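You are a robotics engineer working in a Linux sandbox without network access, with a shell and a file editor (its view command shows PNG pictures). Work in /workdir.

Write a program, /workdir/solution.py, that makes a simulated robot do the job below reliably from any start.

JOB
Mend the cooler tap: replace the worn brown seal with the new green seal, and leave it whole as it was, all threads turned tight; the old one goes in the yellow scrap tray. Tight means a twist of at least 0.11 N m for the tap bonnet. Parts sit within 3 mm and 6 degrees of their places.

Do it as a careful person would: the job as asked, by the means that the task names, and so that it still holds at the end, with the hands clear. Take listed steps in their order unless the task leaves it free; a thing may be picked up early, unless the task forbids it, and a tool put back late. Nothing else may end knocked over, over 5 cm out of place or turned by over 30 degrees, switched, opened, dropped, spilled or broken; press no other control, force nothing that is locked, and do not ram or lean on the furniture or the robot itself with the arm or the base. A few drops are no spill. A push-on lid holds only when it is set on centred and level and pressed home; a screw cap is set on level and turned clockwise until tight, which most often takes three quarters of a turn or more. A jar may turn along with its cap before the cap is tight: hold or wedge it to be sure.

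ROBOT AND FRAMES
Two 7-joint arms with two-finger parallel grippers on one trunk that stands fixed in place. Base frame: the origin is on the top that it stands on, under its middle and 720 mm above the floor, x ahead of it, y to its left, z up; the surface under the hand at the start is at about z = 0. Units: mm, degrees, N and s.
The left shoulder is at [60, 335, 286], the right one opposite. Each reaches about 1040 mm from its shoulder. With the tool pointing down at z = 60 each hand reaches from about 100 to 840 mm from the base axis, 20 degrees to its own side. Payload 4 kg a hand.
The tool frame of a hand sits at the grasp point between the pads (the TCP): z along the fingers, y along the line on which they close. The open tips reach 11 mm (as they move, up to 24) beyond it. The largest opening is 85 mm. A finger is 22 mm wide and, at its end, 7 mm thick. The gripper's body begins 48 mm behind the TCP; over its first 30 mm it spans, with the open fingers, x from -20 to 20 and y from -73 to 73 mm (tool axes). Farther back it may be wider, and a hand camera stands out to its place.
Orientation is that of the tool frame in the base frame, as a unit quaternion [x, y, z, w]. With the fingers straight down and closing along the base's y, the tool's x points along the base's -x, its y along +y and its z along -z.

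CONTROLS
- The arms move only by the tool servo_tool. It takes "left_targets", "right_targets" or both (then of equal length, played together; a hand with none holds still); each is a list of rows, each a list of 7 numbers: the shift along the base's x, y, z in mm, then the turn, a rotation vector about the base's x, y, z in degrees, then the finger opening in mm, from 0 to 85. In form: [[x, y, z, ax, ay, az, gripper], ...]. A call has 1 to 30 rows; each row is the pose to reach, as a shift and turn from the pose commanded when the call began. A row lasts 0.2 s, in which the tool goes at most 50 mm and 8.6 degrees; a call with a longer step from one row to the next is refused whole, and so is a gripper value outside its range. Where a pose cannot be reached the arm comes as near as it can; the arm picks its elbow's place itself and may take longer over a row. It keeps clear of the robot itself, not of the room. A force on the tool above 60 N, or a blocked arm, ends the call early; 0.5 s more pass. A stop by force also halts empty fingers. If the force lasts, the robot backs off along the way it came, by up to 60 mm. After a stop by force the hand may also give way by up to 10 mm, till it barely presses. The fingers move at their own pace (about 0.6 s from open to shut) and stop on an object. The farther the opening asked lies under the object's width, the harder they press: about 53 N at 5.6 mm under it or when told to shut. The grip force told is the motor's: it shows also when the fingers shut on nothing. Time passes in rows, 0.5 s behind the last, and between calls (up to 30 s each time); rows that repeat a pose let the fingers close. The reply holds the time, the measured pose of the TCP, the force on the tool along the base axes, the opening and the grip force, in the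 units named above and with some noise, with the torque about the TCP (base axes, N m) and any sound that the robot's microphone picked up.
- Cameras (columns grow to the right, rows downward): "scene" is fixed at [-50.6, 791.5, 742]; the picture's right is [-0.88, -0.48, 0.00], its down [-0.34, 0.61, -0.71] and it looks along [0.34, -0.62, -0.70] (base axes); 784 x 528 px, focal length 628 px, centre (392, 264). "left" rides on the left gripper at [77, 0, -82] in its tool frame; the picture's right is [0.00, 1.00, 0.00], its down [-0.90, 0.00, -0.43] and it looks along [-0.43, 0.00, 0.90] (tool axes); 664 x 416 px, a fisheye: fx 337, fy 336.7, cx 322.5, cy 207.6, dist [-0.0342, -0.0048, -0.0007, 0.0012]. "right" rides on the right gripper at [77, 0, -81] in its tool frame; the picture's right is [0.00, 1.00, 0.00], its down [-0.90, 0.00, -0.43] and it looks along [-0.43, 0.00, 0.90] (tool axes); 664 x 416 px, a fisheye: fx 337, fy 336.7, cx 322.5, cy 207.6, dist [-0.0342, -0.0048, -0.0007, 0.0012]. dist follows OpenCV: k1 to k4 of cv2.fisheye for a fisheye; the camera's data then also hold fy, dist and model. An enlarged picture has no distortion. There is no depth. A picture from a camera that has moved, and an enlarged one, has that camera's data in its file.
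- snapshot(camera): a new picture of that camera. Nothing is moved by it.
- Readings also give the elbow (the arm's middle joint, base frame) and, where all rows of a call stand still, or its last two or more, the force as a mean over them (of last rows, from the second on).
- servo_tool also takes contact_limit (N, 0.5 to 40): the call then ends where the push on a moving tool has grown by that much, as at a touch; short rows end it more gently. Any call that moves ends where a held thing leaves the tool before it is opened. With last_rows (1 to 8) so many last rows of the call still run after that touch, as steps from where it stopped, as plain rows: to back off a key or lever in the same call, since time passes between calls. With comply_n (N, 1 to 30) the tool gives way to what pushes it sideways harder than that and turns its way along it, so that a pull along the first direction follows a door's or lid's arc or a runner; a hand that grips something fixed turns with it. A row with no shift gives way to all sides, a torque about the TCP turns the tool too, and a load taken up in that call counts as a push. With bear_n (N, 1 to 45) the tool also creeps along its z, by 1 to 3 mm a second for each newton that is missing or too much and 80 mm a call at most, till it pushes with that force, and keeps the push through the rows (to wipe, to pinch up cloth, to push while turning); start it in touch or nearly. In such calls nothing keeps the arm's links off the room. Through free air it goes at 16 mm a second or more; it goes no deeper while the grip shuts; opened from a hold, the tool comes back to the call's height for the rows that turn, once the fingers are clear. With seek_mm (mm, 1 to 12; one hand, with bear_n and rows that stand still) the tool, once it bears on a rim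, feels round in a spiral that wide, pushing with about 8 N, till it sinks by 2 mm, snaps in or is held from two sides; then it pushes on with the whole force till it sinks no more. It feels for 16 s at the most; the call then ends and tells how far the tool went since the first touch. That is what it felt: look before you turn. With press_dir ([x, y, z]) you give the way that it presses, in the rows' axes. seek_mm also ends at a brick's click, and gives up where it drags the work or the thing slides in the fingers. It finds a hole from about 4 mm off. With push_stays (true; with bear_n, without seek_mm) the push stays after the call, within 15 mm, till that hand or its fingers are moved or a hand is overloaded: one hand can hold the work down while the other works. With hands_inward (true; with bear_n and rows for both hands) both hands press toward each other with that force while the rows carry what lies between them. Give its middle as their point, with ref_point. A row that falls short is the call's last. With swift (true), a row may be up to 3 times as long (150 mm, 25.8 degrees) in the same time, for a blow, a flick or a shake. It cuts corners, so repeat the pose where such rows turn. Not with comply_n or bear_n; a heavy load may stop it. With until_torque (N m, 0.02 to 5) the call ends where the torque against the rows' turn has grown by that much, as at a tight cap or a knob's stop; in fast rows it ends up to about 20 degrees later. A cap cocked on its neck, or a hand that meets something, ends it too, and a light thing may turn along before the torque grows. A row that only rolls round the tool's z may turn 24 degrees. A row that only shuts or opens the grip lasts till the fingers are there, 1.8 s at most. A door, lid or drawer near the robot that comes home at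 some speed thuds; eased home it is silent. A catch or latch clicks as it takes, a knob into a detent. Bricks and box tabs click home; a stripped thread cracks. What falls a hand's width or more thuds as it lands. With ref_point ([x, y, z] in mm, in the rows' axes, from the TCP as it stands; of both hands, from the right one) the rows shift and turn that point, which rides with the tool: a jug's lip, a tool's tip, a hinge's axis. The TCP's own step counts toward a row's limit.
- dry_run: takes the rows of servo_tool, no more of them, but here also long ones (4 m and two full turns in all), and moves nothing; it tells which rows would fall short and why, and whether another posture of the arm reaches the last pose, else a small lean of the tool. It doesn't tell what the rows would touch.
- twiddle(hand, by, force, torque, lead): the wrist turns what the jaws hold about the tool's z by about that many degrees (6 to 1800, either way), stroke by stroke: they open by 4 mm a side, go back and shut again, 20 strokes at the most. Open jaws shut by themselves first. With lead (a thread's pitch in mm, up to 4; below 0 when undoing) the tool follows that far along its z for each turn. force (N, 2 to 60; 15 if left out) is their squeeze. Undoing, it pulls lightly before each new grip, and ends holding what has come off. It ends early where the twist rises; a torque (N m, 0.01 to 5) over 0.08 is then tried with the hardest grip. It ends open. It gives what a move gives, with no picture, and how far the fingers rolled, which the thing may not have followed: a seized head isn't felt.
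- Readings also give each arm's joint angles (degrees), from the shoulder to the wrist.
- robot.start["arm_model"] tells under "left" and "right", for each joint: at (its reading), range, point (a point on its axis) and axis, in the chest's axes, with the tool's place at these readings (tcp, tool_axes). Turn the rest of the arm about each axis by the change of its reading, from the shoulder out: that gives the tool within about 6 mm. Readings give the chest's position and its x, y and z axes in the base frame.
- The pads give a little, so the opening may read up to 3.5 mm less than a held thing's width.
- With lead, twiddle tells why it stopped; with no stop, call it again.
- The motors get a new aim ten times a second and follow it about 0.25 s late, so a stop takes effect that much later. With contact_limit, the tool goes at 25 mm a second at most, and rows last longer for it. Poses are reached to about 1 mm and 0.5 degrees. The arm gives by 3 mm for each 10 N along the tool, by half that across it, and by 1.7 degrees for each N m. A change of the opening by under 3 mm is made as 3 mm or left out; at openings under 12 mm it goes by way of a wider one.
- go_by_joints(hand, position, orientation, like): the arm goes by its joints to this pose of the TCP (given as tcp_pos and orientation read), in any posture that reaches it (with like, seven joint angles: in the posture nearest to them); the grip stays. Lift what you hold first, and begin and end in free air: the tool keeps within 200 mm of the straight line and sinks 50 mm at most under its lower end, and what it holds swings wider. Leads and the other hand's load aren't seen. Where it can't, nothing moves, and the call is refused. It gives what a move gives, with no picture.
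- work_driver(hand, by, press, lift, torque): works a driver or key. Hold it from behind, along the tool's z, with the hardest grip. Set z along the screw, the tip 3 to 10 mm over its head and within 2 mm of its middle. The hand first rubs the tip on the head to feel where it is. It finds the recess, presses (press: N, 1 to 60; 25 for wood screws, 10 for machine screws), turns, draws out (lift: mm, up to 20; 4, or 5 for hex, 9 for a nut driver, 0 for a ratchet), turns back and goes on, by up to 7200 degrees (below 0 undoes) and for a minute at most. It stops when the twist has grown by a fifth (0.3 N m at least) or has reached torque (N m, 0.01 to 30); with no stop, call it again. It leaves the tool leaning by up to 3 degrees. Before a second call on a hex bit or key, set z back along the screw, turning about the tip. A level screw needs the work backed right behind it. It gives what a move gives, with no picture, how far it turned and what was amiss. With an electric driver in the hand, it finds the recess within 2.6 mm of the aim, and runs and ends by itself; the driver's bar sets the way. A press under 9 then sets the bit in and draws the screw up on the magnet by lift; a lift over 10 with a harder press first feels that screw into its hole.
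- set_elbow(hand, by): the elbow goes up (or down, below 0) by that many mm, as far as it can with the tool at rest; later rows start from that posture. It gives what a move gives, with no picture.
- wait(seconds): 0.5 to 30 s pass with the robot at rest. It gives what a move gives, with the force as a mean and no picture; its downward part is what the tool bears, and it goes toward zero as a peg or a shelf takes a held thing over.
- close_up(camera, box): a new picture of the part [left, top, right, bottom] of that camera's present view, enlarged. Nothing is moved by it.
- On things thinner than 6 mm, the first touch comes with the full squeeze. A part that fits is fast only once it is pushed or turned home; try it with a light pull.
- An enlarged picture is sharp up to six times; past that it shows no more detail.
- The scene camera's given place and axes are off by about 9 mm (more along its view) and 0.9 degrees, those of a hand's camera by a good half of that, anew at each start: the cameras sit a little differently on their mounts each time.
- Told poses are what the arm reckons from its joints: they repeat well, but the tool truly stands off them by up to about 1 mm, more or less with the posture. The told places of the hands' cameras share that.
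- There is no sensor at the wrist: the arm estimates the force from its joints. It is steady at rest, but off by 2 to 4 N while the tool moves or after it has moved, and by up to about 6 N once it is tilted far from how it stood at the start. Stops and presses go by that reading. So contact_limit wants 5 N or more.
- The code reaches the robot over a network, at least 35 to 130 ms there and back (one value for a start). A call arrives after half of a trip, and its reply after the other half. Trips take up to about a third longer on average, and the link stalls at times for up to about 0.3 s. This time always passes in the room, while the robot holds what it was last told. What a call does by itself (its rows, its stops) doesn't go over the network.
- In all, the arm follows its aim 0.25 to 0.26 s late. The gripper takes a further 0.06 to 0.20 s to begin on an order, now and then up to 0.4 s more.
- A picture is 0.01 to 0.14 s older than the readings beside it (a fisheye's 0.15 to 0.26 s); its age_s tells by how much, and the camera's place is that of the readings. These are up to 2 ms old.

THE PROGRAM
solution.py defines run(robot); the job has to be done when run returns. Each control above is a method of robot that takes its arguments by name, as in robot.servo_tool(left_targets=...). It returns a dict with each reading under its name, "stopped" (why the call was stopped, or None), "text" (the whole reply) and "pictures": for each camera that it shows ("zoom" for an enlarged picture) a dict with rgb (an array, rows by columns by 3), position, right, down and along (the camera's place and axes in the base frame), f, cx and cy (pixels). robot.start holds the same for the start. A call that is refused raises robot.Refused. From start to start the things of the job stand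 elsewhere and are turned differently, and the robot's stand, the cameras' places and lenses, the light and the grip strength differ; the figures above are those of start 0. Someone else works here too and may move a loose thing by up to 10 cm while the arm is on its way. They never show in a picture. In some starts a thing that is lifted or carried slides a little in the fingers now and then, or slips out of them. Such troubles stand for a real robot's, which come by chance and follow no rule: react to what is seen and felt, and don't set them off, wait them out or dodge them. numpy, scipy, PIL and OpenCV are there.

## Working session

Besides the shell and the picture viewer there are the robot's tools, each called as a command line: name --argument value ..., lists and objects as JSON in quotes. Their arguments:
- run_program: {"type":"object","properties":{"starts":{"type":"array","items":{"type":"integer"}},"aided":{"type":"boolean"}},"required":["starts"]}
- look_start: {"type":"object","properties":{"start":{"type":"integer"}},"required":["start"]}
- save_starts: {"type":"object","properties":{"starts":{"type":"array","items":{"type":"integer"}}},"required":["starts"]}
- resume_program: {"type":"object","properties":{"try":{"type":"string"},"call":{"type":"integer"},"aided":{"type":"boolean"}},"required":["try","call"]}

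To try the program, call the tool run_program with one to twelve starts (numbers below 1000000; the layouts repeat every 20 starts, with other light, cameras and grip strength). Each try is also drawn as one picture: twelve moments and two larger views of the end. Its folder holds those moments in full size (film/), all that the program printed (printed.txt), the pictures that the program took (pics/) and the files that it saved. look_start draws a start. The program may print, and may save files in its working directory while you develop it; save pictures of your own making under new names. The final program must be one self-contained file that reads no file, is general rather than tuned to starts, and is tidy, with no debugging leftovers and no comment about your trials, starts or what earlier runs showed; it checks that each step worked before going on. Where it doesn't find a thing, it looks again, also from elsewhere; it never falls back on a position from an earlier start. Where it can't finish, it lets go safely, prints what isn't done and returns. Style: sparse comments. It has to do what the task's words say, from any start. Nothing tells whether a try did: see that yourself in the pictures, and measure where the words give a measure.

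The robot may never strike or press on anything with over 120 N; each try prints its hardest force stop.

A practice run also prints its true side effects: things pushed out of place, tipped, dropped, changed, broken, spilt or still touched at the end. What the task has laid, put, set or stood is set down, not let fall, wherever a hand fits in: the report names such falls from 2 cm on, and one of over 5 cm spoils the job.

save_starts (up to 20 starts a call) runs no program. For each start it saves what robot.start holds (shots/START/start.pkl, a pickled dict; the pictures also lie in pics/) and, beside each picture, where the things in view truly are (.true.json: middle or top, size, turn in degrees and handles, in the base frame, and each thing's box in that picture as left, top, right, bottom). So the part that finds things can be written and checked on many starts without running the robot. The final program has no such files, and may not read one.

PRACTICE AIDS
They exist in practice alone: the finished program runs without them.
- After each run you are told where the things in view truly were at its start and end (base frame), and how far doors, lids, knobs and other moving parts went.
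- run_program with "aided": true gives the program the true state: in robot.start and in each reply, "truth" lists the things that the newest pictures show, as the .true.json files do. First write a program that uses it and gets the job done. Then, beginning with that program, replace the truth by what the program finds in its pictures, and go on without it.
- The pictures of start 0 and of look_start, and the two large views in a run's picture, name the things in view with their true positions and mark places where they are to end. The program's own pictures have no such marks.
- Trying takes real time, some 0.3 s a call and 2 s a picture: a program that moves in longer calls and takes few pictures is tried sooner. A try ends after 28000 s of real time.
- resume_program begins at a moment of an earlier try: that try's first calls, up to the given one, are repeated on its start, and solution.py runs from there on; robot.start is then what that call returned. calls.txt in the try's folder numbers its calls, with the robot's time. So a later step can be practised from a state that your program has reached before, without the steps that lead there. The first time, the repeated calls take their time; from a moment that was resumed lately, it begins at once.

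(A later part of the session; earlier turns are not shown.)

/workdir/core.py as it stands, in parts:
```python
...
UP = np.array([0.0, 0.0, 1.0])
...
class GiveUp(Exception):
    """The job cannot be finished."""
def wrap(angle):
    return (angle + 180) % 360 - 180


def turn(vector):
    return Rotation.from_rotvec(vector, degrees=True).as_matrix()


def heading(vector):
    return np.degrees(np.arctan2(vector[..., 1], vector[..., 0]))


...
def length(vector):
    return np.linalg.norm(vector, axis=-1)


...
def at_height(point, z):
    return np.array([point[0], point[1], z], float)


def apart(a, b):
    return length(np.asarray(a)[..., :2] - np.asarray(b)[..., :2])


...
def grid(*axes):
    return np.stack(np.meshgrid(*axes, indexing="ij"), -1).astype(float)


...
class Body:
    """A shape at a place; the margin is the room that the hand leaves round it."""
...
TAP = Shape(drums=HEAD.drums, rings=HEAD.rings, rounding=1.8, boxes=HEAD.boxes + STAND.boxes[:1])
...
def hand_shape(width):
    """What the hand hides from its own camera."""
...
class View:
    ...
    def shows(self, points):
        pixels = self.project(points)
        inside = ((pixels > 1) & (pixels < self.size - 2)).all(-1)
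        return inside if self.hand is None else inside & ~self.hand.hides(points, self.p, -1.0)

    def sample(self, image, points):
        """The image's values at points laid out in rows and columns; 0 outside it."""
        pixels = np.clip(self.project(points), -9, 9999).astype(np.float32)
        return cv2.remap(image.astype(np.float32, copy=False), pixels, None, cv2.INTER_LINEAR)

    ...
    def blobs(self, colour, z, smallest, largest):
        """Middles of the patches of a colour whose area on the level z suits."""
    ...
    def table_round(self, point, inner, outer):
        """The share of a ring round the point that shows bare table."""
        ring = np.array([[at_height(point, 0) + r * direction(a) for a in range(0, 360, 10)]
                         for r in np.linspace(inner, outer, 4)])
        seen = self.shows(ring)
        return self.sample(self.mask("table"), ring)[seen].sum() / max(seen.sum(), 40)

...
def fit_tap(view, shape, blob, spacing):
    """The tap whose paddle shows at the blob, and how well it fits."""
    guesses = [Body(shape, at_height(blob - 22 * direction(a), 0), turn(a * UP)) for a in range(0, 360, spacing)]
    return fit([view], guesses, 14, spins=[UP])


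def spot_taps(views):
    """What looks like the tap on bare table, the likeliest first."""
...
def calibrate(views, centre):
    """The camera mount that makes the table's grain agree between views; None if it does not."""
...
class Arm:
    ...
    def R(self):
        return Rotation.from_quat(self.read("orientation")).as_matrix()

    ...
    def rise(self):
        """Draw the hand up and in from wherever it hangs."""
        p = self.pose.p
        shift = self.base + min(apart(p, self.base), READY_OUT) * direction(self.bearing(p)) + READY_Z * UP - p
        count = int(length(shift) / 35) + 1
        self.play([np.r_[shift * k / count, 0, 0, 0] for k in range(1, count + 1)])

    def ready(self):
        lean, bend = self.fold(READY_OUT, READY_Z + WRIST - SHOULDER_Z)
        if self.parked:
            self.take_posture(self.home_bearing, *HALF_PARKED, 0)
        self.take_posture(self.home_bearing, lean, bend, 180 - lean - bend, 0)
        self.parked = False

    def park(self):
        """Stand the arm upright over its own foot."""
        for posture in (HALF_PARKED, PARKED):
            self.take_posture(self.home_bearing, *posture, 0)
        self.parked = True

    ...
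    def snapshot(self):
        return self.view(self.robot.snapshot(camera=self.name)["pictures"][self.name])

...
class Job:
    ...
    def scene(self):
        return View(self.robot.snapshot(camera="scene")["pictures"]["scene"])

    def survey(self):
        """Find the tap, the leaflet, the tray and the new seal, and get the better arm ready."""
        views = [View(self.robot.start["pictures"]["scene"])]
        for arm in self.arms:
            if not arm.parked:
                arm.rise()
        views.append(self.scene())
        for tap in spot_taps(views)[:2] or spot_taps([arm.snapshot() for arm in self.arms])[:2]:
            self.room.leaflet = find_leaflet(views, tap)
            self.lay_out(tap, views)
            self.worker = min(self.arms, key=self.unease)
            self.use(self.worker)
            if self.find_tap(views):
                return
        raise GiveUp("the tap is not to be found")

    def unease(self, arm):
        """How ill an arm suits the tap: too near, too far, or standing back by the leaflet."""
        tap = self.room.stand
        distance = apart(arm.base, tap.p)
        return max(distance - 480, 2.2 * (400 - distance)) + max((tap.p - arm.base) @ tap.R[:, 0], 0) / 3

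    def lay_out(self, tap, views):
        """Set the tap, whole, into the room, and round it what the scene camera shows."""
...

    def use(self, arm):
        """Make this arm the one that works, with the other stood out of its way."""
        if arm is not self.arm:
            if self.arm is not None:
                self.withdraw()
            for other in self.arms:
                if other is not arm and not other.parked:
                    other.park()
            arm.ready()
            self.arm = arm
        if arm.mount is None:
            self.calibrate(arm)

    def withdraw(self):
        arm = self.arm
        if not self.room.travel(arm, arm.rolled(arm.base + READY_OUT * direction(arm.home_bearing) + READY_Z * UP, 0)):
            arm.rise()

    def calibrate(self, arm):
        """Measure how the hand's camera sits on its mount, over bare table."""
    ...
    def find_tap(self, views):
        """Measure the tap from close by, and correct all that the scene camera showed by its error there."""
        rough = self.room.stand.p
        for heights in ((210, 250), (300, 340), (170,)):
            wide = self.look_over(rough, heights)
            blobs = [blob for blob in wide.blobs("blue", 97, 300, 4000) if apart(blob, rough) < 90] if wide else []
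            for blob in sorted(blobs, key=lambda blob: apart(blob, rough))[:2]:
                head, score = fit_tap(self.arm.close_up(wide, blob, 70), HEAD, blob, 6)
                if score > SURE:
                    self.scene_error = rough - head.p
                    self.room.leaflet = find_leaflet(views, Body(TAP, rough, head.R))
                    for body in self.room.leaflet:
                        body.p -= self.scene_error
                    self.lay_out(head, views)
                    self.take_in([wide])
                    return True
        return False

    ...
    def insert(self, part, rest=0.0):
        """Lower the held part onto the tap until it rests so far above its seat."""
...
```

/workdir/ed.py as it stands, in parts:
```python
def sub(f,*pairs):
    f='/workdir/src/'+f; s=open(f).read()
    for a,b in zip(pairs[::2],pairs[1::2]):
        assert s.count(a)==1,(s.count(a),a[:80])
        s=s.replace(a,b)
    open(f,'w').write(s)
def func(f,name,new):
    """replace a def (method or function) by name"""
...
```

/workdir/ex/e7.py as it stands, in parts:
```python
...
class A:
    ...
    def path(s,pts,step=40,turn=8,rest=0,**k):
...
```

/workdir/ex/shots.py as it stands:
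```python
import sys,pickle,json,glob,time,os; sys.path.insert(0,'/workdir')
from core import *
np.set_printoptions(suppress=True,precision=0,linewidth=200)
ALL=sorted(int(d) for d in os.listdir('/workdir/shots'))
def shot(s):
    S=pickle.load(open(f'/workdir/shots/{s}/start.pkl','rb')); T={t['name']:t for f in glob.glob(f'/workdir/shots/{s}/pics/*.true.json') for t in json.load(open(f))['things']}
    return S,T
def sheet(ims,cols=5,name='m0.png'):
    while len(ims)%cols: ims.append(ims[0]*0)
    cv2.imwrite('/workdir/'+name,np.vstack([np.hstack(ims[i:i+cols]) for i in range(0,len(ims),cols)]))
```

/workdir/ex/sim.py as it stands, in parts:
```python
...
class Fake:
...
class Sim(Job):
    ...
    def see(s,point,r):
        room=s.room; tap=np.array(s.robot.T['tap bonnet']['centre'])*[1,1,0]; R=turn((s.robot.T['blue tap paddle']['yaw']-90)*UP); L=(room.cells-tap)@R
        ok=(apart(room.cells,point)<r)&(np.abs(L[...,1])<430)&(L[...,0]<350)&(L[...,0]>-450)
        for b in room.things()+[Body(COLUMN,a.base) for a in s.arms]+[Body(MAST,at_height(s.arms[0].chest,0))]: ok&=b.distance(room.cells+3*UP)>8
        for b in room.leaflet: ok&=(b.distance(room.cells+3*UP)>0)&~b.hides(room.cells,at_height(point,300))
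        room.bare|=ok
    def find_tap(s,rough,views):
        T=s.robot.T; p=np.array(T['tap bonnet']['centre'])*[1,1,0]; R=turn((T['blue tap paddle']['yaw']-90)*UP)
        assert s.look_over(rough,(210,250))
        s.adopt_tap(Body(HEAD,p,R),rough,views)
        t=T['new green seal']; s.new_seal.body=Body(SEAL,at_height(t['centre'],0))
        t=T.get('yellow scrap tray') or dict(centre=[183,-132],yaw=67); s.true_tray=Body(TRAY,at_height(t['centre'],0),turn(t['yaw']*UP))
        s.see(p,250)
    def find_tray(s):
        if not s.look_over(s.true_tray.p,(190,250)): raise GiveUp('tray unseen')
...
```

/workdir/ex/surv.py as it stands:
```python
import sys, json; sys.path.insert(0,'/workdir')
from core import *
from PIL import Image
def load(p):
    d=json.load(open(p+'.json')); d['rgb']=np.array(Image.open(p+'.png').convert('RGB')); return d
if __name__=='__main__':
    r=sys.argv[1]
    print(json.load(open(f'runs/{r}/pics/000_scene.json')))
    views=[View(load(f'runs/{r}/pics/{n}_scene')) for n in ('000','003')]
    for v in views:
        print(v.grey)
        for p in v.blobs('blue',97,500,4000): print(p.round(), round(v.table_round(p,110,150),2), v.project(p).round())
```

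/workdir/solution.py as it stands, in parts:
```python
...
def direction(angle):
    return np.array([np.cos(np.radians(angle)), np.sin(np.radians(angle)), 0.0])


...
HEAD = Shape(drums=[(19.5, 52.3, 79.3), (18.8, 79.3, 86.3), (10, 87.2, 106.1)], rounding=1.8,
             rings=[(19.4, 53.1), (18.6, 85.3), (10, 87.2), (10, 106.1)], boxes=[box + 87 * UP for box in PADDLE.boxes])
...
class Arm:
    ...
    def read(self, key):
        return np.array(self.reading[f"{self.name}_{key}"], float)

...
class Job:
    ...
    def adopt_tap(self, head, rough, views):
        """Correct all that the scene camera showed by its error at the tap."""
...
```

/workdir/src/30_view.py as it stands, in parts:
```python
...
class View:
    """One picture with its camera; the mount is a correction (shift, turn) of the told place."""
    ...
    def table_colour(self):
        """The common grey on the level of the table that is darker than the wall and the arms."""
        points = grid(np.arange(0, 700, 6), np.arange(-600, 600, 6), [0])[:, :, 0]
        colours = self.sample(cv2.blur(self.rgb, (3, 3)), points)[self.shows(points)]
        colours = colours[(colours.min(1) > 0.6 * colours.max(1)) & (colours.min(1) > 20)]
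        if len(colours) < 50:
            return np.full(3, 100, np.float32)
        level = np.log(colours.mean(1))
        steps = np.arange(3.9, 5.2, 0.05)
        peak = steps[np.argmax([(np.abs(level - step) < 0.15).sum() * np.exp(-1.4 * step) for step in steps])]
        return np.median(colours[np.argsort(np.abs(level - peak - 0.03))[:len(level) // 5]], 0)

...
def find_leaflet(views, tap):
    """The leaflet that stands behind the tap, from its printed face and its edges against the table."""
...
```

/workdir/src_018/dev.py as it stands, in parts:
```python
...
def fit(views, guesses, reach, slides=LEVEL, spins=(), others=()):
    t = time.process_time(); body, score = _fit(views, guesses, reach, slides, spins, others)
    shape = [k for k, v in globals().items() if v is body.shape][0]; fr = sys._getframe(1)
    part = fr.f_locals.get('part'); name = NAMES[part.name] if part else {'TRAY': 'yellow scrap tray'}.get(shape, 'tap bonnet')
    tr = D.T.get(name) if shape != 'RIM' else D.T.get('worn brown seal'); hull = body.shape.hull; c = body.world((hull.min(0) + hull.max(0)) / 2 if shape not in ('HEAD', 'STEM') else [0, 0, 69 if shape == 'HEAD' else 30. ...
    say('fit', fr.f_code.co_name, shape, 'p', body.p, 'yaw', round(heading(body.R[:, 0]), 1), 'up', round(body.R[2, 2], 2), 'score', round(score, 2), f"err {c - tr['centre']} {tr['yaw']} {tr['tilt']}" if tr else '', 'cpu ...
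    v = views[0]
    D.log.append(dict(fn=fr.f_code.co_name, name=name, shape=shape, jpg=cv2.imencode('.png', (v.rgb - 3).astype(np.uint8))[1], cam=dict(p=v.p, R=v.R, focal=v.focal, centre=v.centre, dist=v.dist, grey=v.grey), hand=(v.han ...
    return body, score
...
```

```bash
cd /workdir/ex && cat > s3.py <<'EOF'
from shots import *
from sim import Fake
k=int(sys.argv[1])
for s in ALL[k::2]:
    S,T=shot(s); v=View(S['pictures']['scene']); P=T['tap bonnet']['centre']; t0=time.time()
    taps=spot_taps([v]); tap=taps[0]; err=at_height(tap.p-P,0); j=Job(Fake(s))
    lf=j.room.leaflet=find_leaflet([v],tap); j.lay_out(tap,[v])
    def e(b,k): return (round(float(apart(b.p-err,T[k]['centre']))) if b else None) if k in T else '?'
    L=T['cooler tap leaflet']; d=None
    if lf: d=((lf[0].p+lf[1].p)/2-err-L['centre'])@turn((L['yaw'])*UP); d=np.array([d[0],d[1]+93,wrap(heading(lf[0].R[:,0])-L['yaw']+90)]).round().astype(int)
    print(s,min(j.arms,key=j.unease).name[0],len(taps),round(length(err)),round(wrap(heading(tap.R[:,0])-T['blue tap paddle']['yaw']+90)),'s',e(j.new_seal.body,'new green seal'),'t',e(j.room.tray,'yellow scrap tray'),d,flush=True)
EOF
(OMP_NUM_THREADS=1 python3 s3.py 0 > /tmp/a0 & OMP_NUM_THREADS=1 python3 s3.py 1 > /tmp/a1; wait); cat /tmp/a0 /tmp/a1 | sort -n | sed 's/  */ /g' | paste - - - - - 
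```

```text
0 r 1 18 0 s 9 t 8 [ 0 -1 1]	1 r 2 11 0 s 4 t 4 [0 1 0]	2 r 2 23 1 s 2 t 4 [ 3 -3 1]	3 r 1 5 0 s 6 t 2 [-2 -7 0]	4 r 1 18 1 s 8 t 5 [-10 -7 1]
5 r 3 25 -1 s 3 t 4 [ 0 -4 -1]	6 r 2 15 -1 s 7 t 7 [ 4 -12 -1]	7 l 2 5 0 s 8 t 5 [ 5 -8 -1]	8 r 2 23 0 s 2 t 1 [ 3 -6 1]	9 l 1 22 -1 s 5 t 2 [ 2 -9 0]
10 l 1 20 0 s 4 t ? [-1 2 0]	11 r 1 7 0 s 1 t 6 [-2 -4 0]	12 r 2 37 0 s 3 t 3 [ 3 -2 -1]	13 r 1 8 0 s 4 t 4 [ 1 -1 -1]	14 r 1 23 -1 s 5 t 6 [-2 -4 0]
15 r 1 30 1 s 2 t 2 [ -4 -10 0]	16 r 1 5 0 s 4 t 3 [-2 -5 0]	17 l 2 2 0 s 0 t 4 [ 4 -4 0]	18 r 2 8 0 s 0 t 5 [ 5 -1 0]	19 r 2 34 -1 s 7 t 5 [-1 -6 1]
34 r 1 27 -1 s None t 12 [-5 -9 0]	1000 r 1 30 -1 s 3 t 29 [-3 -4 0]	1001 r 2 11 0 s 2 t 2 [0 4 0]	1002 r 1 6 -1 s 3 t 7 [ 4 -1 0]	1003 r 1 16 -1 s 2 t 2 [ 1 -1 -1]
1004 r 1 20 0 s 2 t 9 [-5 -7 0]	1005 r 1 10 1 s 5 t 4 [-3 -5 1]	1006 r 1 8 2 s 5 t 5 [ 0 -9 0]	1007 l 1 7 0 s 3 t 13 [3 1 0]	1008 r 1 21 0 s None t None [1 2 0]
1009 r 1 2 1 s 5 t 3 [-5 1 0]	1010 l 1 12 0 s 5 t ? [-1 -4 1]	1011 r 1 15 0 s 8 t 10 [1 1 1]	1012 r 1 24 1 s 3 t 2 [-2 -6 0]	1013 r 1 7 -1 s 1 t 3 [ 3 -2 -1]
1014 r 2 24 1 s 5 t 3 [ 1 -6 1]	1015 r 3 10 0 s 4 t 1 [ 0 -3 0]	1016 r 1 7 0 s 3 t 3 [-1 4 0]	1017 r 1 18 1 s 5 t 2 [-1 -5 0]	1018 r 2 26 0 s 1 t 3 [ 2 -4 0]
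1019 r 1 1 0 s None t 2 [-2 -7 0]	1020 r 1 5 0 s 1 t 6 [-11 0 -1]	1021 l 2 10 0 s 4 t 2 [ 3 -1 1]	1022 r 2 16 0 s 2 t 2 [-1 -6 -1]	1023 r 1 8 0 s 2 t 2 [ 0 -7 -1]
1024 r 1 17 -2 s 2 t 8 [-4 -3 1]	1025 r 1 15 0 s 3 t 2 [ 1 -4 1]	1026 r 2 17 0 s 1 t 4 [-3 -1 0]	1027 l 1 20 0 s 6 t 5 [-9 -2 0]	1028 r 1 3 0 s 2 t 3 [-6 -4 0]
1029 l 2 31 0 s 3 t 1 [-5 -1 0]	1030 l 1 10 -1 s 4 t ? [-1 -1 -1]	1031 r 2 12 0 s 2 t 2 [ 0 -2 0]	1032 r 2 13 0 s 3 t 3 [ 3 -5 -1]	1033 r 1 17 0 s 1 t 6 [-1 -4 -1]
1034 r 1 20 1 s 3 t 1 [ 8 -8 1]	1035 r 2 23 0 s 5 t 3 [-9 0 -1]	1036 r 1 11 -1 s 4 t 3 [ 3 -7 -1]	1037 l 2 22 0 s 4 t 4 [-5 2 0]	1038 r 1 9 0 s 1 t 3 [-1 -4 0]
1039 r 2 7 0 s 5 t 1 [ 1 -7 0]	1040 r 1 12 1 s 8 t 4 [-4 -5 -1]	1041 r 2 29 0 s 2 t 11 [-9 -1 0]	1042 r 2 15 -1 s 4 t 2 [ 0 -5 -1]	1043 r 1 10 -1 s 3 t 10 [ 3 -3 -1]
1044 r 1 24 2 s 2 t 20 [-3 -4 0]	1045 r 2 23 1 s 2 t 3 [6 4 0]	1046 r 2 10 0 s 3 t 1 [ 1 -4 0]	1047 l 1 27 -1 s 1 t None [-1 -1 0]	1048 r 2 21 1 s 7 t 4 [-10 -4 1]
1049 l 2 21 0 s 5 t 1 [-2 -3 0]	1050 l 1 9 -1 s 6 t ? [-6 -2 -1]	1051 r 1 35 0 s 5 t 7 [13 -1 -1]	1052 r 1 10 0 s 5 t 3 [ 2 -3 0]	1053 r 1 12 0 s 4 t 2 [-1 2 -2]
1054 r 1 17 -1 s 5 t 4 [ 4 -2 0]	1055 r 2 17 1 s 5 t 4 [ 3 -6 2]	1056 r 1 19 0 s 3 t 3 [-3 -1 0]	1057 l 2 13 0 s 4 t 6 [-2 1 1]	1058 r 2 6 -1 s 2 t 4 [ 1 -6 0]
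1059 r 1 20 -1 s None t 4 [ 3 -10 -1]	1060 r 2 34 1 s 6 t 1 [ 7 -5 1]	1061 r 2 4 0 s 1 t 2 [ 2 -1 0]	1062 r 2 29 0 s 4 t 3 [ 2 -5 -1]	1063 r 1 8 -1 s 1 t 3 [ 3 -3 -1]
1064 r 1 29 0 s 1 t 4 [ 0 2 -1]	1065 r 2 7 0 s 1 t 2 [ 1 -5 -1]	1066 r 2 15 -1 s 4 t 2 [ 7 -6 0]	1067 l 2 11 0 s 2 t 2 [ 0 -3 -1]	1068 r 1 29 2 s 5 t 4 [-1 -5 1]
1069 l 1 17 0 s 7 t 5 [-5 3 0]	1070 l 1 6 1 s 10 t ? [-3 -5 2]	1071 r 2 3 0 s 3 t 0 [-1 -5 0]	1072 r 1 16 0 s 3 t 2 [-5 -5 0]	1073 r 1 21 -1 s 2 t 9 [-4 -5 -1]
1074 r 1 15 -1 s 2 t 2 [ 1 -5 0]	1075 r 1 22 0 s 4 t 3 [ 3 -2 0]	1076 r 1 14 1 s 2 t 5 [-3 -1 1]	1077 r 1 6 0 s 4 t 2 [ 0 -4 0]	1078 r 1 5 0 s 3 t 2 [ 0 -6 1]
1079 r 2 4 0 s 3 t 2 [ 2 -4 0]	1080 r 1 22 1 s 3 t 2 [-1 3 -1]	1081 l 2 2 0 s 1 t 3 [ 3 -1 0]	1082 r 2 9 -1 s 2 t 5 [ 1 -7 -1]	1083 r 1 31 1 s 5 t 3 [-16 -8 -1]
1084 r 1 5 0 s 5 t None [-4 -5 1]	1085 r 1 22 0 s 2 t 4 [ 2 -6 -1]	1086 r 1 14 -1 s 4 t 8 [11 4 -1]	1087 l 1 13 1 s 9 t 32 [-7 -6 0]	1088 r 1 16 0 s 7 t 6 [ 1 -5 1]
1089 l 1 23 0 s 4 t 3 [-6 -9 -1]	1090 l 2 18 0 s 9 t ? [0 5 1]	1091 r 2 18 -1 s 3 t 7 [2 1 0]	1092 r 2 22 -1 s 3 t 3 [ 2 -2 -1]	1093 r 1 10 0 s 1 t 3 [-3 -3 -1]
1094 r 2 3 0 s 4 t 2 [ 6 -5 1]	1095 r 2 8 0 s 2 t 2 [ 2 -3 -1]	1096 r 1 7 0 s 5 t 4 [-5 1 -3]	1097 l 1 4 0 s 5 t 1 [ 0 -2 0]	1098 r 1 20 0 s 4 t 4 [ 4 -1 0]
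1099 r 2 4 0 s 3 t 2 [-3 -3 0]	1100 r 1 17 0 s 7 t None [-5 -4 1]	1101 r 2 23 1 s 1 t 3 [-3 4 1]	1102 r 2 5 0 s 4 t 4 [2 0 0]	1103 r 1 8 0 s 4 t 3 [-2 -3 0]
1104 r 1 30 1 s 5 t 0 [ 0 -1 1]	1105 r 3 8 0 s 4 t 1 [ 1 -5 0]	1106 r 1 2 0 s 1 t 2 [-2 -3 0]	1107 l 1 11 -1 s 3 t 3 [-5 -3 -1]	1108 r 1 31 -1 s 2 t 3 [ 4 -3 1]
1109 r 1 14 1 s 7 t 4 [-4 -6 -1]	1110 l 1 16 0 s 2 t 0 [-3 -6 -1]	1111 r 1 7 0 s 3 t 5 [ 0 -3 0]	1112 r 2 27 1 s 5 t 5 [ 0 -1 1]	1113 r 2 14 -1 s 2 t 10 [ 2 0 -1]
1114 r 1 11 0 s 6 t 2 [-1 1 1]	1115 r 1 11 -1 s 2 t 2 [ 0 -3 -1]	1116 r 2 17 0 s 3 t 4 [-9 -1 0]	1118 r 1 7 0 s 3 t 1 [ 0 -3 1]	1119 r 2 10 0 s 2 t 3 [-4 -3 0]
1120 r 1 5 1 s 8 t 3 [ 0 -4 0]	1121 l 3 11 0 s 5 t 2 [2 2 1]	1122 r 2 17 0 s 1 t 5 [-1 -5 -1]	1123 r 1 9 0 s 1 t 14 [ 0 -5 -1]	1124 r 1 16 0 s 1 t 2 [-7 -6 0]
1125 r 1 5 0 s 3 t 1 [ 2 -6 1]	1126 r 2 9 -1 s 2 t 3 [ 5 -3 0]	1127 l 1 20 -1 s 7 t 4 [ 1 0 -1]	1128 r 2 13 0 s 5 t 2 [ 7 -4 0]	1129 r 1 12 0 s 3 t 5 [-8 0 0]
1130 l 1 5 0 s 7 t ? [-1 -1 1]	1131 r 1 11 0 s 1 t 0 [ 2 -4 0]	1132 r 2 7 0 s 3 t 3 [ 0 -3 0]	1133 r 1 19 0 s 5 t 2 [-6 3 0]	1134 r 2 24 1 s 7 t 8 [8 1 1]
1135 r 2 2 0 s 3 t 1 [ 1 -5 0]	1136 r 1 8 0 s 3 t 3 [ 1 -4 0]	1137 l 1 15 0 s 5 t 2 [ 2 -1 0]	1138 r 1 6 -2 s 4 t 6 [ 7 -9 -1]	
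```

```bash
cd /workdir && cat > /tmp/e1.py <<'EOF'
from ed import *
func('40_fit.py','spot_taps','''
def spot_tap(views):
    """What looks most like the tap on bare table, or None."""
    best, likeliest = 0.015, None
    for view in views:
        for blob in view.blobs("blue", 97, 400, 4000):
            share = view.table_round(blob, 110, 150)
            if share > 0.2 and length(blob) < 1100:
                tap, score = fit_tap(view, TAP, blob, 10)
                if share * score ** 2 > best:
                    best, likeliest = share * score ** 2, tap
    return likeliest
''')
func('70_job.py','survey','''
    def survey(self):
        """Find the tap, the leaflet, the tray and the new seal, and get the better arm ready."""
        views = [View(self.robot.start["pictures"]["scene"])]
        for arm in self.arms:
            if not arm.parked:
                arm.rise()
        for _ in range(3):
            views.append(self.scene())
            tap = spot_tap(views) or spot_tap([arm.snapshot() for arm in self.arms])
            if tap is not None:
                self.room.leaflet = find_leaflet(views, tap)
                self.lay_out(tap, views)
                self.worker = min(self.arms, key=self.unease)
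                self.use(self.worker)
                if self.find_tap(views):
                    return
            self.park_all()
            views = []
        raise GiveUp("the tap is not to be found")
''')
sub('70_job.py',
'''                    self.room.leaflet = find_leaflet(views, Body(TAP, rough, head.R))
''','')
func('70_job.py','use','''
    def use(self, arm):
        """Make this arm the one that works, with the other stood out of its way."""
        if arm is not self.arm:
            self.park_all(but=arm)
            arm.ready()
            self.arm = arm
        if arm.mount is None:
            self.calibrate(arm)

    def park_all(self, but=None):
        if self.arm is not None:
            self.withdraw()
        self.arm = None
        for arm in self.arms:
            if arm is not but and not arm.parked:
                arm.park()
''')
EOF
PYTHONPATH=. python3 /tmp/e1.py && python3 build.py && cd ex && cat > c2.py <<'EOF'
import sys,json,glob,time; sys.path.insert(0,'/workdir')
import core
from core import *
from surv import load
np.set_printoptions(suppress=True,precision=2,linewidth=200)
_ls=core.least_squares
def ls(f,x,**k):
    r=_ls(f,x,**k); info.append((len(r.fun),np.median(np.abs(r.fun)).round(2))); return r
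core.least_squares=ls
for d in sorted(glob.glob('/workdir/runs/01[78]_*'))[int(sys.argv[1])::2]:
    fs=[f[:-4] for f in sorted(glob.glob(d+'/pics/*.png')) if ('left' in f or 'right' in f) and '/000' not in f][:6]
    views=[View(load(f)) for f in fs]; c=np.mean([v.p+v.R[:,1]*(77*.9+82*.43)+v.R[:,2]*(77*.43+82*.9) for v in views],0)
    info=[]; m=calibrate(views,c); print(d[-12:],m,info,np.array([v.grey.mean() for v in views]).round(),flush=True)
EOF
(OMP_NUM_THREADS=1 python3 c2.py 0 > /tmp/a0 & OMP_NUM_THREADS=1 python3 c2.py 1 > /tmp/a1; wait); cat /tmp/a0 /tmp/a1 | sed 's/np.float64//g'
```

```text
s/017_start1 [-3.54  0.39  7.87 -0.25  0.36 -0.39] [(5934, (0.24)), (6122, (0.23))] [69. 76. 73. 73. 84. 76.]
/017_start12 [-0.86 -1.23 15.01 -0.25 -0.09  0.25] [(8154, (0.17)), (8434, (0.17))] [114. 102. 107. 126. 107. 106.]
/017_start14 [ -1.7    2.13 -14.59  -0.44   0.64   0.19] [(3334, (0.17)), (4026, (0.17))] [ 94.  96.  88.  45.  98. 126.]
/017_start16 [ 2.05 -0.01  9.12 -0.51 -0.13  0.14] [(8074, (0.18)), (8614, (0.17))] [ 99.  92. 102. 119.  97.  97.]
/017_start19 [ 2.05  0.07 -1.88  0.27 -0.53  0.07] [(7358, (0.17)), (8090, (0.16))] [ 86.  85.  88.  98. 103. 112.]
s/017_start7 [-0.61  1.7   8.38  0.18 -0.23 -0.08] [(4502, (0.15)), (4658, (0.14))] [48. 74. 93. 93. 76. 73.]
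/018_start20 [ 6.04  4.26  8.96 -0.18 -0.35  0.57] [(5798, (0.23)), (5962, (0.22))] [112. 125. 109.  93. 120. 125.]
/018_start23 [-2.2  -3.03  2.35 -0.11 -0.15 -0.27] [(8546, (0.18)), (9374, (0.17))] [100.  92. 107. 107.  92.  95.]
/018_start25 [ 2.64 -6.2   8.29 -0.39  0.07 -0.18] [(8374, (0.16)), (8702, (0.16))] [81. 88. 83. 84. 93. 97.]
/018_start27 [ 2.88 -0.11  4.84 -0.2  -0.79  0.37] [(9290, (0.14)), (9726, (0.13))] [100.  85.  89.  98.  90.  93.]
/018_start30 [ 2.66 -1.31 -9.14  0.1   0.41  0.2 ] [(6318, (0.17)), (7410, (0.16))] [ 97.  97. 103. 114.  90.  82.]
/018_start35 [-0.93 -4.28  6.76 -0.21  0.15  0.26] [(7326, (0.18)), (7550, (0.17))] [110.  99. 103. 103. 127. 119.]
/017_start11 [ 0.82 -2.22 -6.42  0.58 -0.32 -0.22] [(8446, (0.19)), (9714, (0.19))] [102.  96.  98. 106. 103.  98.]
/017_start13 [-2.37 -3.97  9.34  0.27 -0.31  0.17] [(9790, (0.21)), (9898, (0.2))] [103. 108. 133. 132. 119. 116.]
/017_start15 None [(346, (0.09)), (390, (0.1))] [ 47.  48.  47. 105. 138.  49.]
/017_start17 [ 3.29  0.62 -7.16  0.07 -0.17  0.07] [(7058, (0.16)), (8138, (0.15))] [ 93.  88. 101.  96.  94.  85.]
s/017_start2 [ 2.35  0.63  9.69 -0.29  0.03  0.18] [(9198, (0.17)), (9302, (0.16))] [88. 84. 97. 98. 80. 87.]
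s/017_start9 [-1.16  3.17  3.27 -0.11 -0.31 -0.16] [(6814, (0.25)), (7170, (0.25))] [118. 107. 138. 113. 109. 113.]
/018_start21 [ 2.4   0.82 -6.82  0.19 -0.45 -0.08] [(5430, (0.15)), (6582, (0.15))] [ 88. 101.  85.  93.  98.  88.]
/018_start24 [-5.1   6.07 11.84  0.49  0.04 -0.04] [(3998, (0.32)), (4722, (0.3))] [108. 120. 103.  91.  80. 114.]
/018_start26 [-3.12 -0.65  2.19 -0.2   0.48 -0.2 ] [(7698, (0.15)), (8206, (0.15))] [ 93.  84.  88.  80. 104.  97.]
/018_start28 [-4.56 -2.62 -1.94 -0.24 -0.38 -0.07] [(6410, (0.19)), (7114, (0.19))] [114. 104. 105. 113. 120. 118.]
/018_start34 None [(6, (0.0)), (6, (0.0))] [ 72.  66.  51. 100.  61.  97.]
/018_start38 [ 0.81  8.42 -3.63  0.52  0.21 -0.05] [(8098, (0.16)), (9214, (0.16))] [82. 84. 76. 92. 92. 80.]
```

```bash
cd /workdir/ex && cat > lib3.py <<'EOF'
import sys,json,glob,time; sys.path.insert(0,'/workdir')
import core
from core import *
from surv import load
np.set_printoptions(suppress=True,precision=2,linewidth=200)
def handview(f,w=85,**k):
    p=load(f); C=np.array([p['right'],p['down'],p['along']]).T; c=np.array([[0,1,0],[-.9,0,-.43],[-.43,0,.9]]).T
    R=Rotation.from_matrix(C@np.linalg.inv(c)).as_matrix(); tcp=np.array(p['position'])-R@[77,0,-81.5]
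    return View(p,hand=Body(hand_shape(w),tcp,R),**k)
EOF
cat > c3.py <<'EOF'
from lib3 import *
def est(v,e,lo):
    points = grid(np.arange(0, 700, 6), np.arange(-600, 600, 6), [0])[:, :, 0]
    colours = v.sample(cv2.blur(v.rgb, (3, 3)), points)[v.shows(points)]
    colours = colours[(colours.min(1) > 0.6 * colours.max(1)) & (colours.min(1) > 20)]
    level = np.log(colours.mean(1)); steps = np.arange(lo, 5.2, 0.05)
    peak = steps[np.argmax([(np.abs(level - step) < 0.15).sum() * np.exp(-e * step) for step in steps])]
    return round(np.median(colours[np.argsort(np.abs(level - peak-.03))[:len(level) // 5]].mean(1)))
for d in sorted(glob.glob('/workdir/runs/01[78]_*')):
    fs=[f[:-4] for f in sorted(glob.glob(d+'/pics/*.png')) if ('left' in f or 'right' in f) and '/000' not in f][:6]
    views=[handview(f) for f in fs]
    c=np.mean([v.hand.p for v in views],0); disc=grid(np.arange(-40,41,4),np.arange(-40,41,4),[0])[:,:,0]+c*[1,1,0]
    print(d[-11:],*[[est(v,e,lo) for v in views] for e,lo in((0,3.9),(1.4,3.9),(1.1,4.1))],[round(float(np.median(v.sample(v.rgb,disc)[v.shows(disc)]))) for v in views])
EOF
python3 c3.py
```

```text
/017_start1 [72, 79, 72, 76, 87, 79] [69, 76, 69, 73, 84, 76] [69, 76, 72, 73, 87, 76] [70, 81, 73, 75, 81, 75]
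017_start11 [109, 104, 113, 125, 113, 101] [101, 95, 108, 107, 108, 98] [101, 95, 108, 107, 108, 98] [99, 95, 103, 111, 107, 101]
017_start12 [125, 121, 113, 126, 108, 115] [113, 112, 108, 118, 108, 106] [119, 112, 108, 126, 108, 106] [111, 107, 106, 116, 106, 102]
017_start13 [111, 112, 140, 139, 124, 127] [103, 108, 133, 132, 124, 119] [103, 108, 133, 132, 124, 119] [109, 112, 116, 122, 119, 123]
017_start14 [101, 102, 88, 113, 103, 125] [93, 97, 88, 108, 98, 119] [98, 97, 88, 108, 98, 125] [120, 125, 112, 114, 102, 138]
017_start15 [133, 139, 131, 111, 129, 154] [133, 139, 115, 105, 120, 146] [133, 139, 123, 105, 129, 146] [124, 130, 119, 109, 126, 134]
017_start16 [102, 97, 102, 125, 102, 115] [98, 92, 102, 113, 98, 101] [98, 92, 102, 119, 102, 108] [107, 99, 102, 115, 103, 100]
017_start17 [100, 91, 101, 104, 99, 92] [93, 88, 101, 96, 94, 85] [93, 88, 101, 98, 94, 88] [96, 91, 96, 102, 96, 89]
017_start19 [95, 95, 95, 102, 125, 112] [88, 85, 88, 98, 102, 112] [88, 88, 88, 98, 109, 112] [92, 96, 88, 93, 95, 109]
/017_start2 [92, 95, 97, 103, 92, 88] [88, 85, 97, 98, 83, 88] [88, 85, 97, 98, 83, 88] [102, 96, 96, 98, 91, 97]
/017_start7 [93, 79, 93, 94, 83, 73] [49, 73, 93, 94, 79, 73] [78, 73, 93, 94, 79, 73] [97, 89, 96, 95, 87, 89]
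/017_start9 [123, 107, 144, 122, 117, 118] [119, 107, 138, 113, 109, 113] [119, 107, 138, 113, 113, 113] [117, 107, 132, 115, 110, 113]
018_start20 [113, 131, 123, 100, 124, 132] [113, 125, 109, 93, 88, 125] [113, 125, 109, 100, 115, 125] [106, 123, 120, 117, 115, 120]
018_start21 [92, 105, 84, 96, 106, 92] [88, 98, 84, 90, 98, 88] [88, 98, 84, 93, 102, 88] [91, 101, 88, 94, 94, 85]
018_start23 [103, 109, 118, 113, 97, 109] [103, 100, 107, 108, 92, 102] [103, 100, 107, 108, 92, 102] [102, 99, 105, 102, 94, 96]
018_start24 [108, 120, 113, 90, 103, 113] [108, 120, 107, 90, 80, 103] [108, 120, 107, 90, 80, 103] [100, 113, 107, 100, 102, 106]
018_start25 [91, 96, 87, 88, 97, 102] [84, 88, 83, 84, 93, 97] [84, 88, 83, 84, 93, 97] [90, 99, 83, 85, 85, 101]
018_start26 [97, 92, 96, 84, 104, 97] [93, 84, 88, 80, 104, 93] [93, 84, 92, 80, 104, 97] [97, 93, 88, 75, 87, 95]
018_start27 [99, 84, 93, 102, 91, 93] [99, 84, 89, 98, 91, 89] [99, 84, 89, 98, 91, 89] [101, 85, 92, 99, 88, 91]
018_start28 [123, 113, 125, 119, 126, 125] [113, 107, 108, 114, 126, 113] [113, 107, 108, 114, 126, 118] [119, 117, 108, 106, 102, 115]
018_start30 [102, 100, 108, 114, 100, 86] [97, 97, 103, 108, 93, 81] [97, 97, 103, 108, 93, 81] [91, 95, 90, 103, 91, 85]
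numpy/_core/fromnumeric.py:3860: RuntimeWarning: Mean of empty slice.
  return _methods._mean(a, axis=axis, dtype=dtype,
numpy/_core/_methods.py:144: RuntimeWarning: invalid value encountered in divide
  ret = ret.dtype.type(ret / rcount)
Traceback (most recent call last):
  File "/workdir/ex/c3.py", line 13, in <module>
    print(d[-11:],*[[est(v,e,lo) for v in views] for e,lo in((0,3.9),(1.4,3.9),(1.1,4.1))],[round(float(np.median(v.sample(v.rgb,disc)[v.shows(disc)]))) for v in views])
                     ~~~^^^^^^^^
  File "/workdir/ex/c3.py", line 8, in est
    return round(np.median(colours[np.argsort(np.abs(level - peak-.03))[:len(level) // 5]].mean(1)))
ValueError: cannot convert float NaN to integer
```

```bash
cd /workdir && cat > /tmp/e1.py <<'EOF'
from ed import *
sub('30_view.py','steps = np.arange(3.9, 5.2, 0.05)','steps = np.arange(4.1, 5.2, 0.05)','np.exp(-1.4 * step)','np.exp(-1.3 * step)','level - peak - 0.03','level - peak')
s=open('ex/sim.py').read()
s=s.replace("def find_tap(s,rough,views):","def find_tap(s,views):\n        rough=s.room.stand.p").replace("s.adopt_tap(Body(HEAD,p,R),rough,views)","s.scene_error=rough-p\n        for b in s.room.leaflet: b.p-=s.scene_error\n        s.lay_out(Body(HEAD,p,R),views)").replace("        s.see(p,250)\n","        s.see(p,250); return True\n")
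open('ex/sim.py','w').write(s)
sub('dev.py',"part = fr.f_locals.get('part')","part = fr.f_locals.get('part')\n    if shape == 'TAP': return body, score\n    pass")
EOF
PYTHONPATH=. python3 /tmp/e1.py && python3 build.py dev drop && grep -n "pass; name" solution.py | cut -c1-100; cd ex; cat > s4.py <<'EOF'
from shots import *
r=[]
for s in ALL:
    S,T=shot(s); v=View(S['pictures']['scene']); P=T['blue tap paddle']['centre']
    ring=np.array([[at_height(P,0)+r*direction(a) for a in range(0,360,5)] for r in (110,130,150)])
    c=v.sample(v.rgb,ring)[v.shows(ring)].mean(1); c=np.median(c[(c<np.quantile(c,.2)*1.35)&(c>45)]); r.append((v.grey.mean()/c*100,v.grey.mean()))
print(np.quantile(r,[0,.05,.5,.95,1],axis=0))
EOF
python3 s4.py; cd ..; OMP_NUM_THREADS=1 python3 ex/sim.py 34 7 10 1021
```

```text
1772:    pass; name = NAMES[part.name] if part else {'TRAY': 'yellow scrap tray'}.get(shape, 'tap bo
[[ 83.  67.]
 [ 93.  78.]
 [ 99.  93.]
 [106. 115.]
 [111. 125.]]
34 right ok 12s 18 [([140, 158], 0), ([380, -20], 0), ([200, -60], 0), ([258, 80], 0), ([140, 40], -30)] ['r-30']
7 left ok 13s 18 [([240, -200], 0), ([260, -140], 0), ([140, -160], 0), ([320, -240], 0), ([258, -570], 45)] ['l45']
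10 left ok 10s 16 [([180, 100], 0), ([240, -340], 0), ([300, -40], 0), ([183, -132], 0)] []
1021 left ok 18s 18 [([300, 140], 0), ([320, 240], 0), ([340, -100], 0), ([208, -220], 0), ([340, 0], -15)] ['l-15']
```

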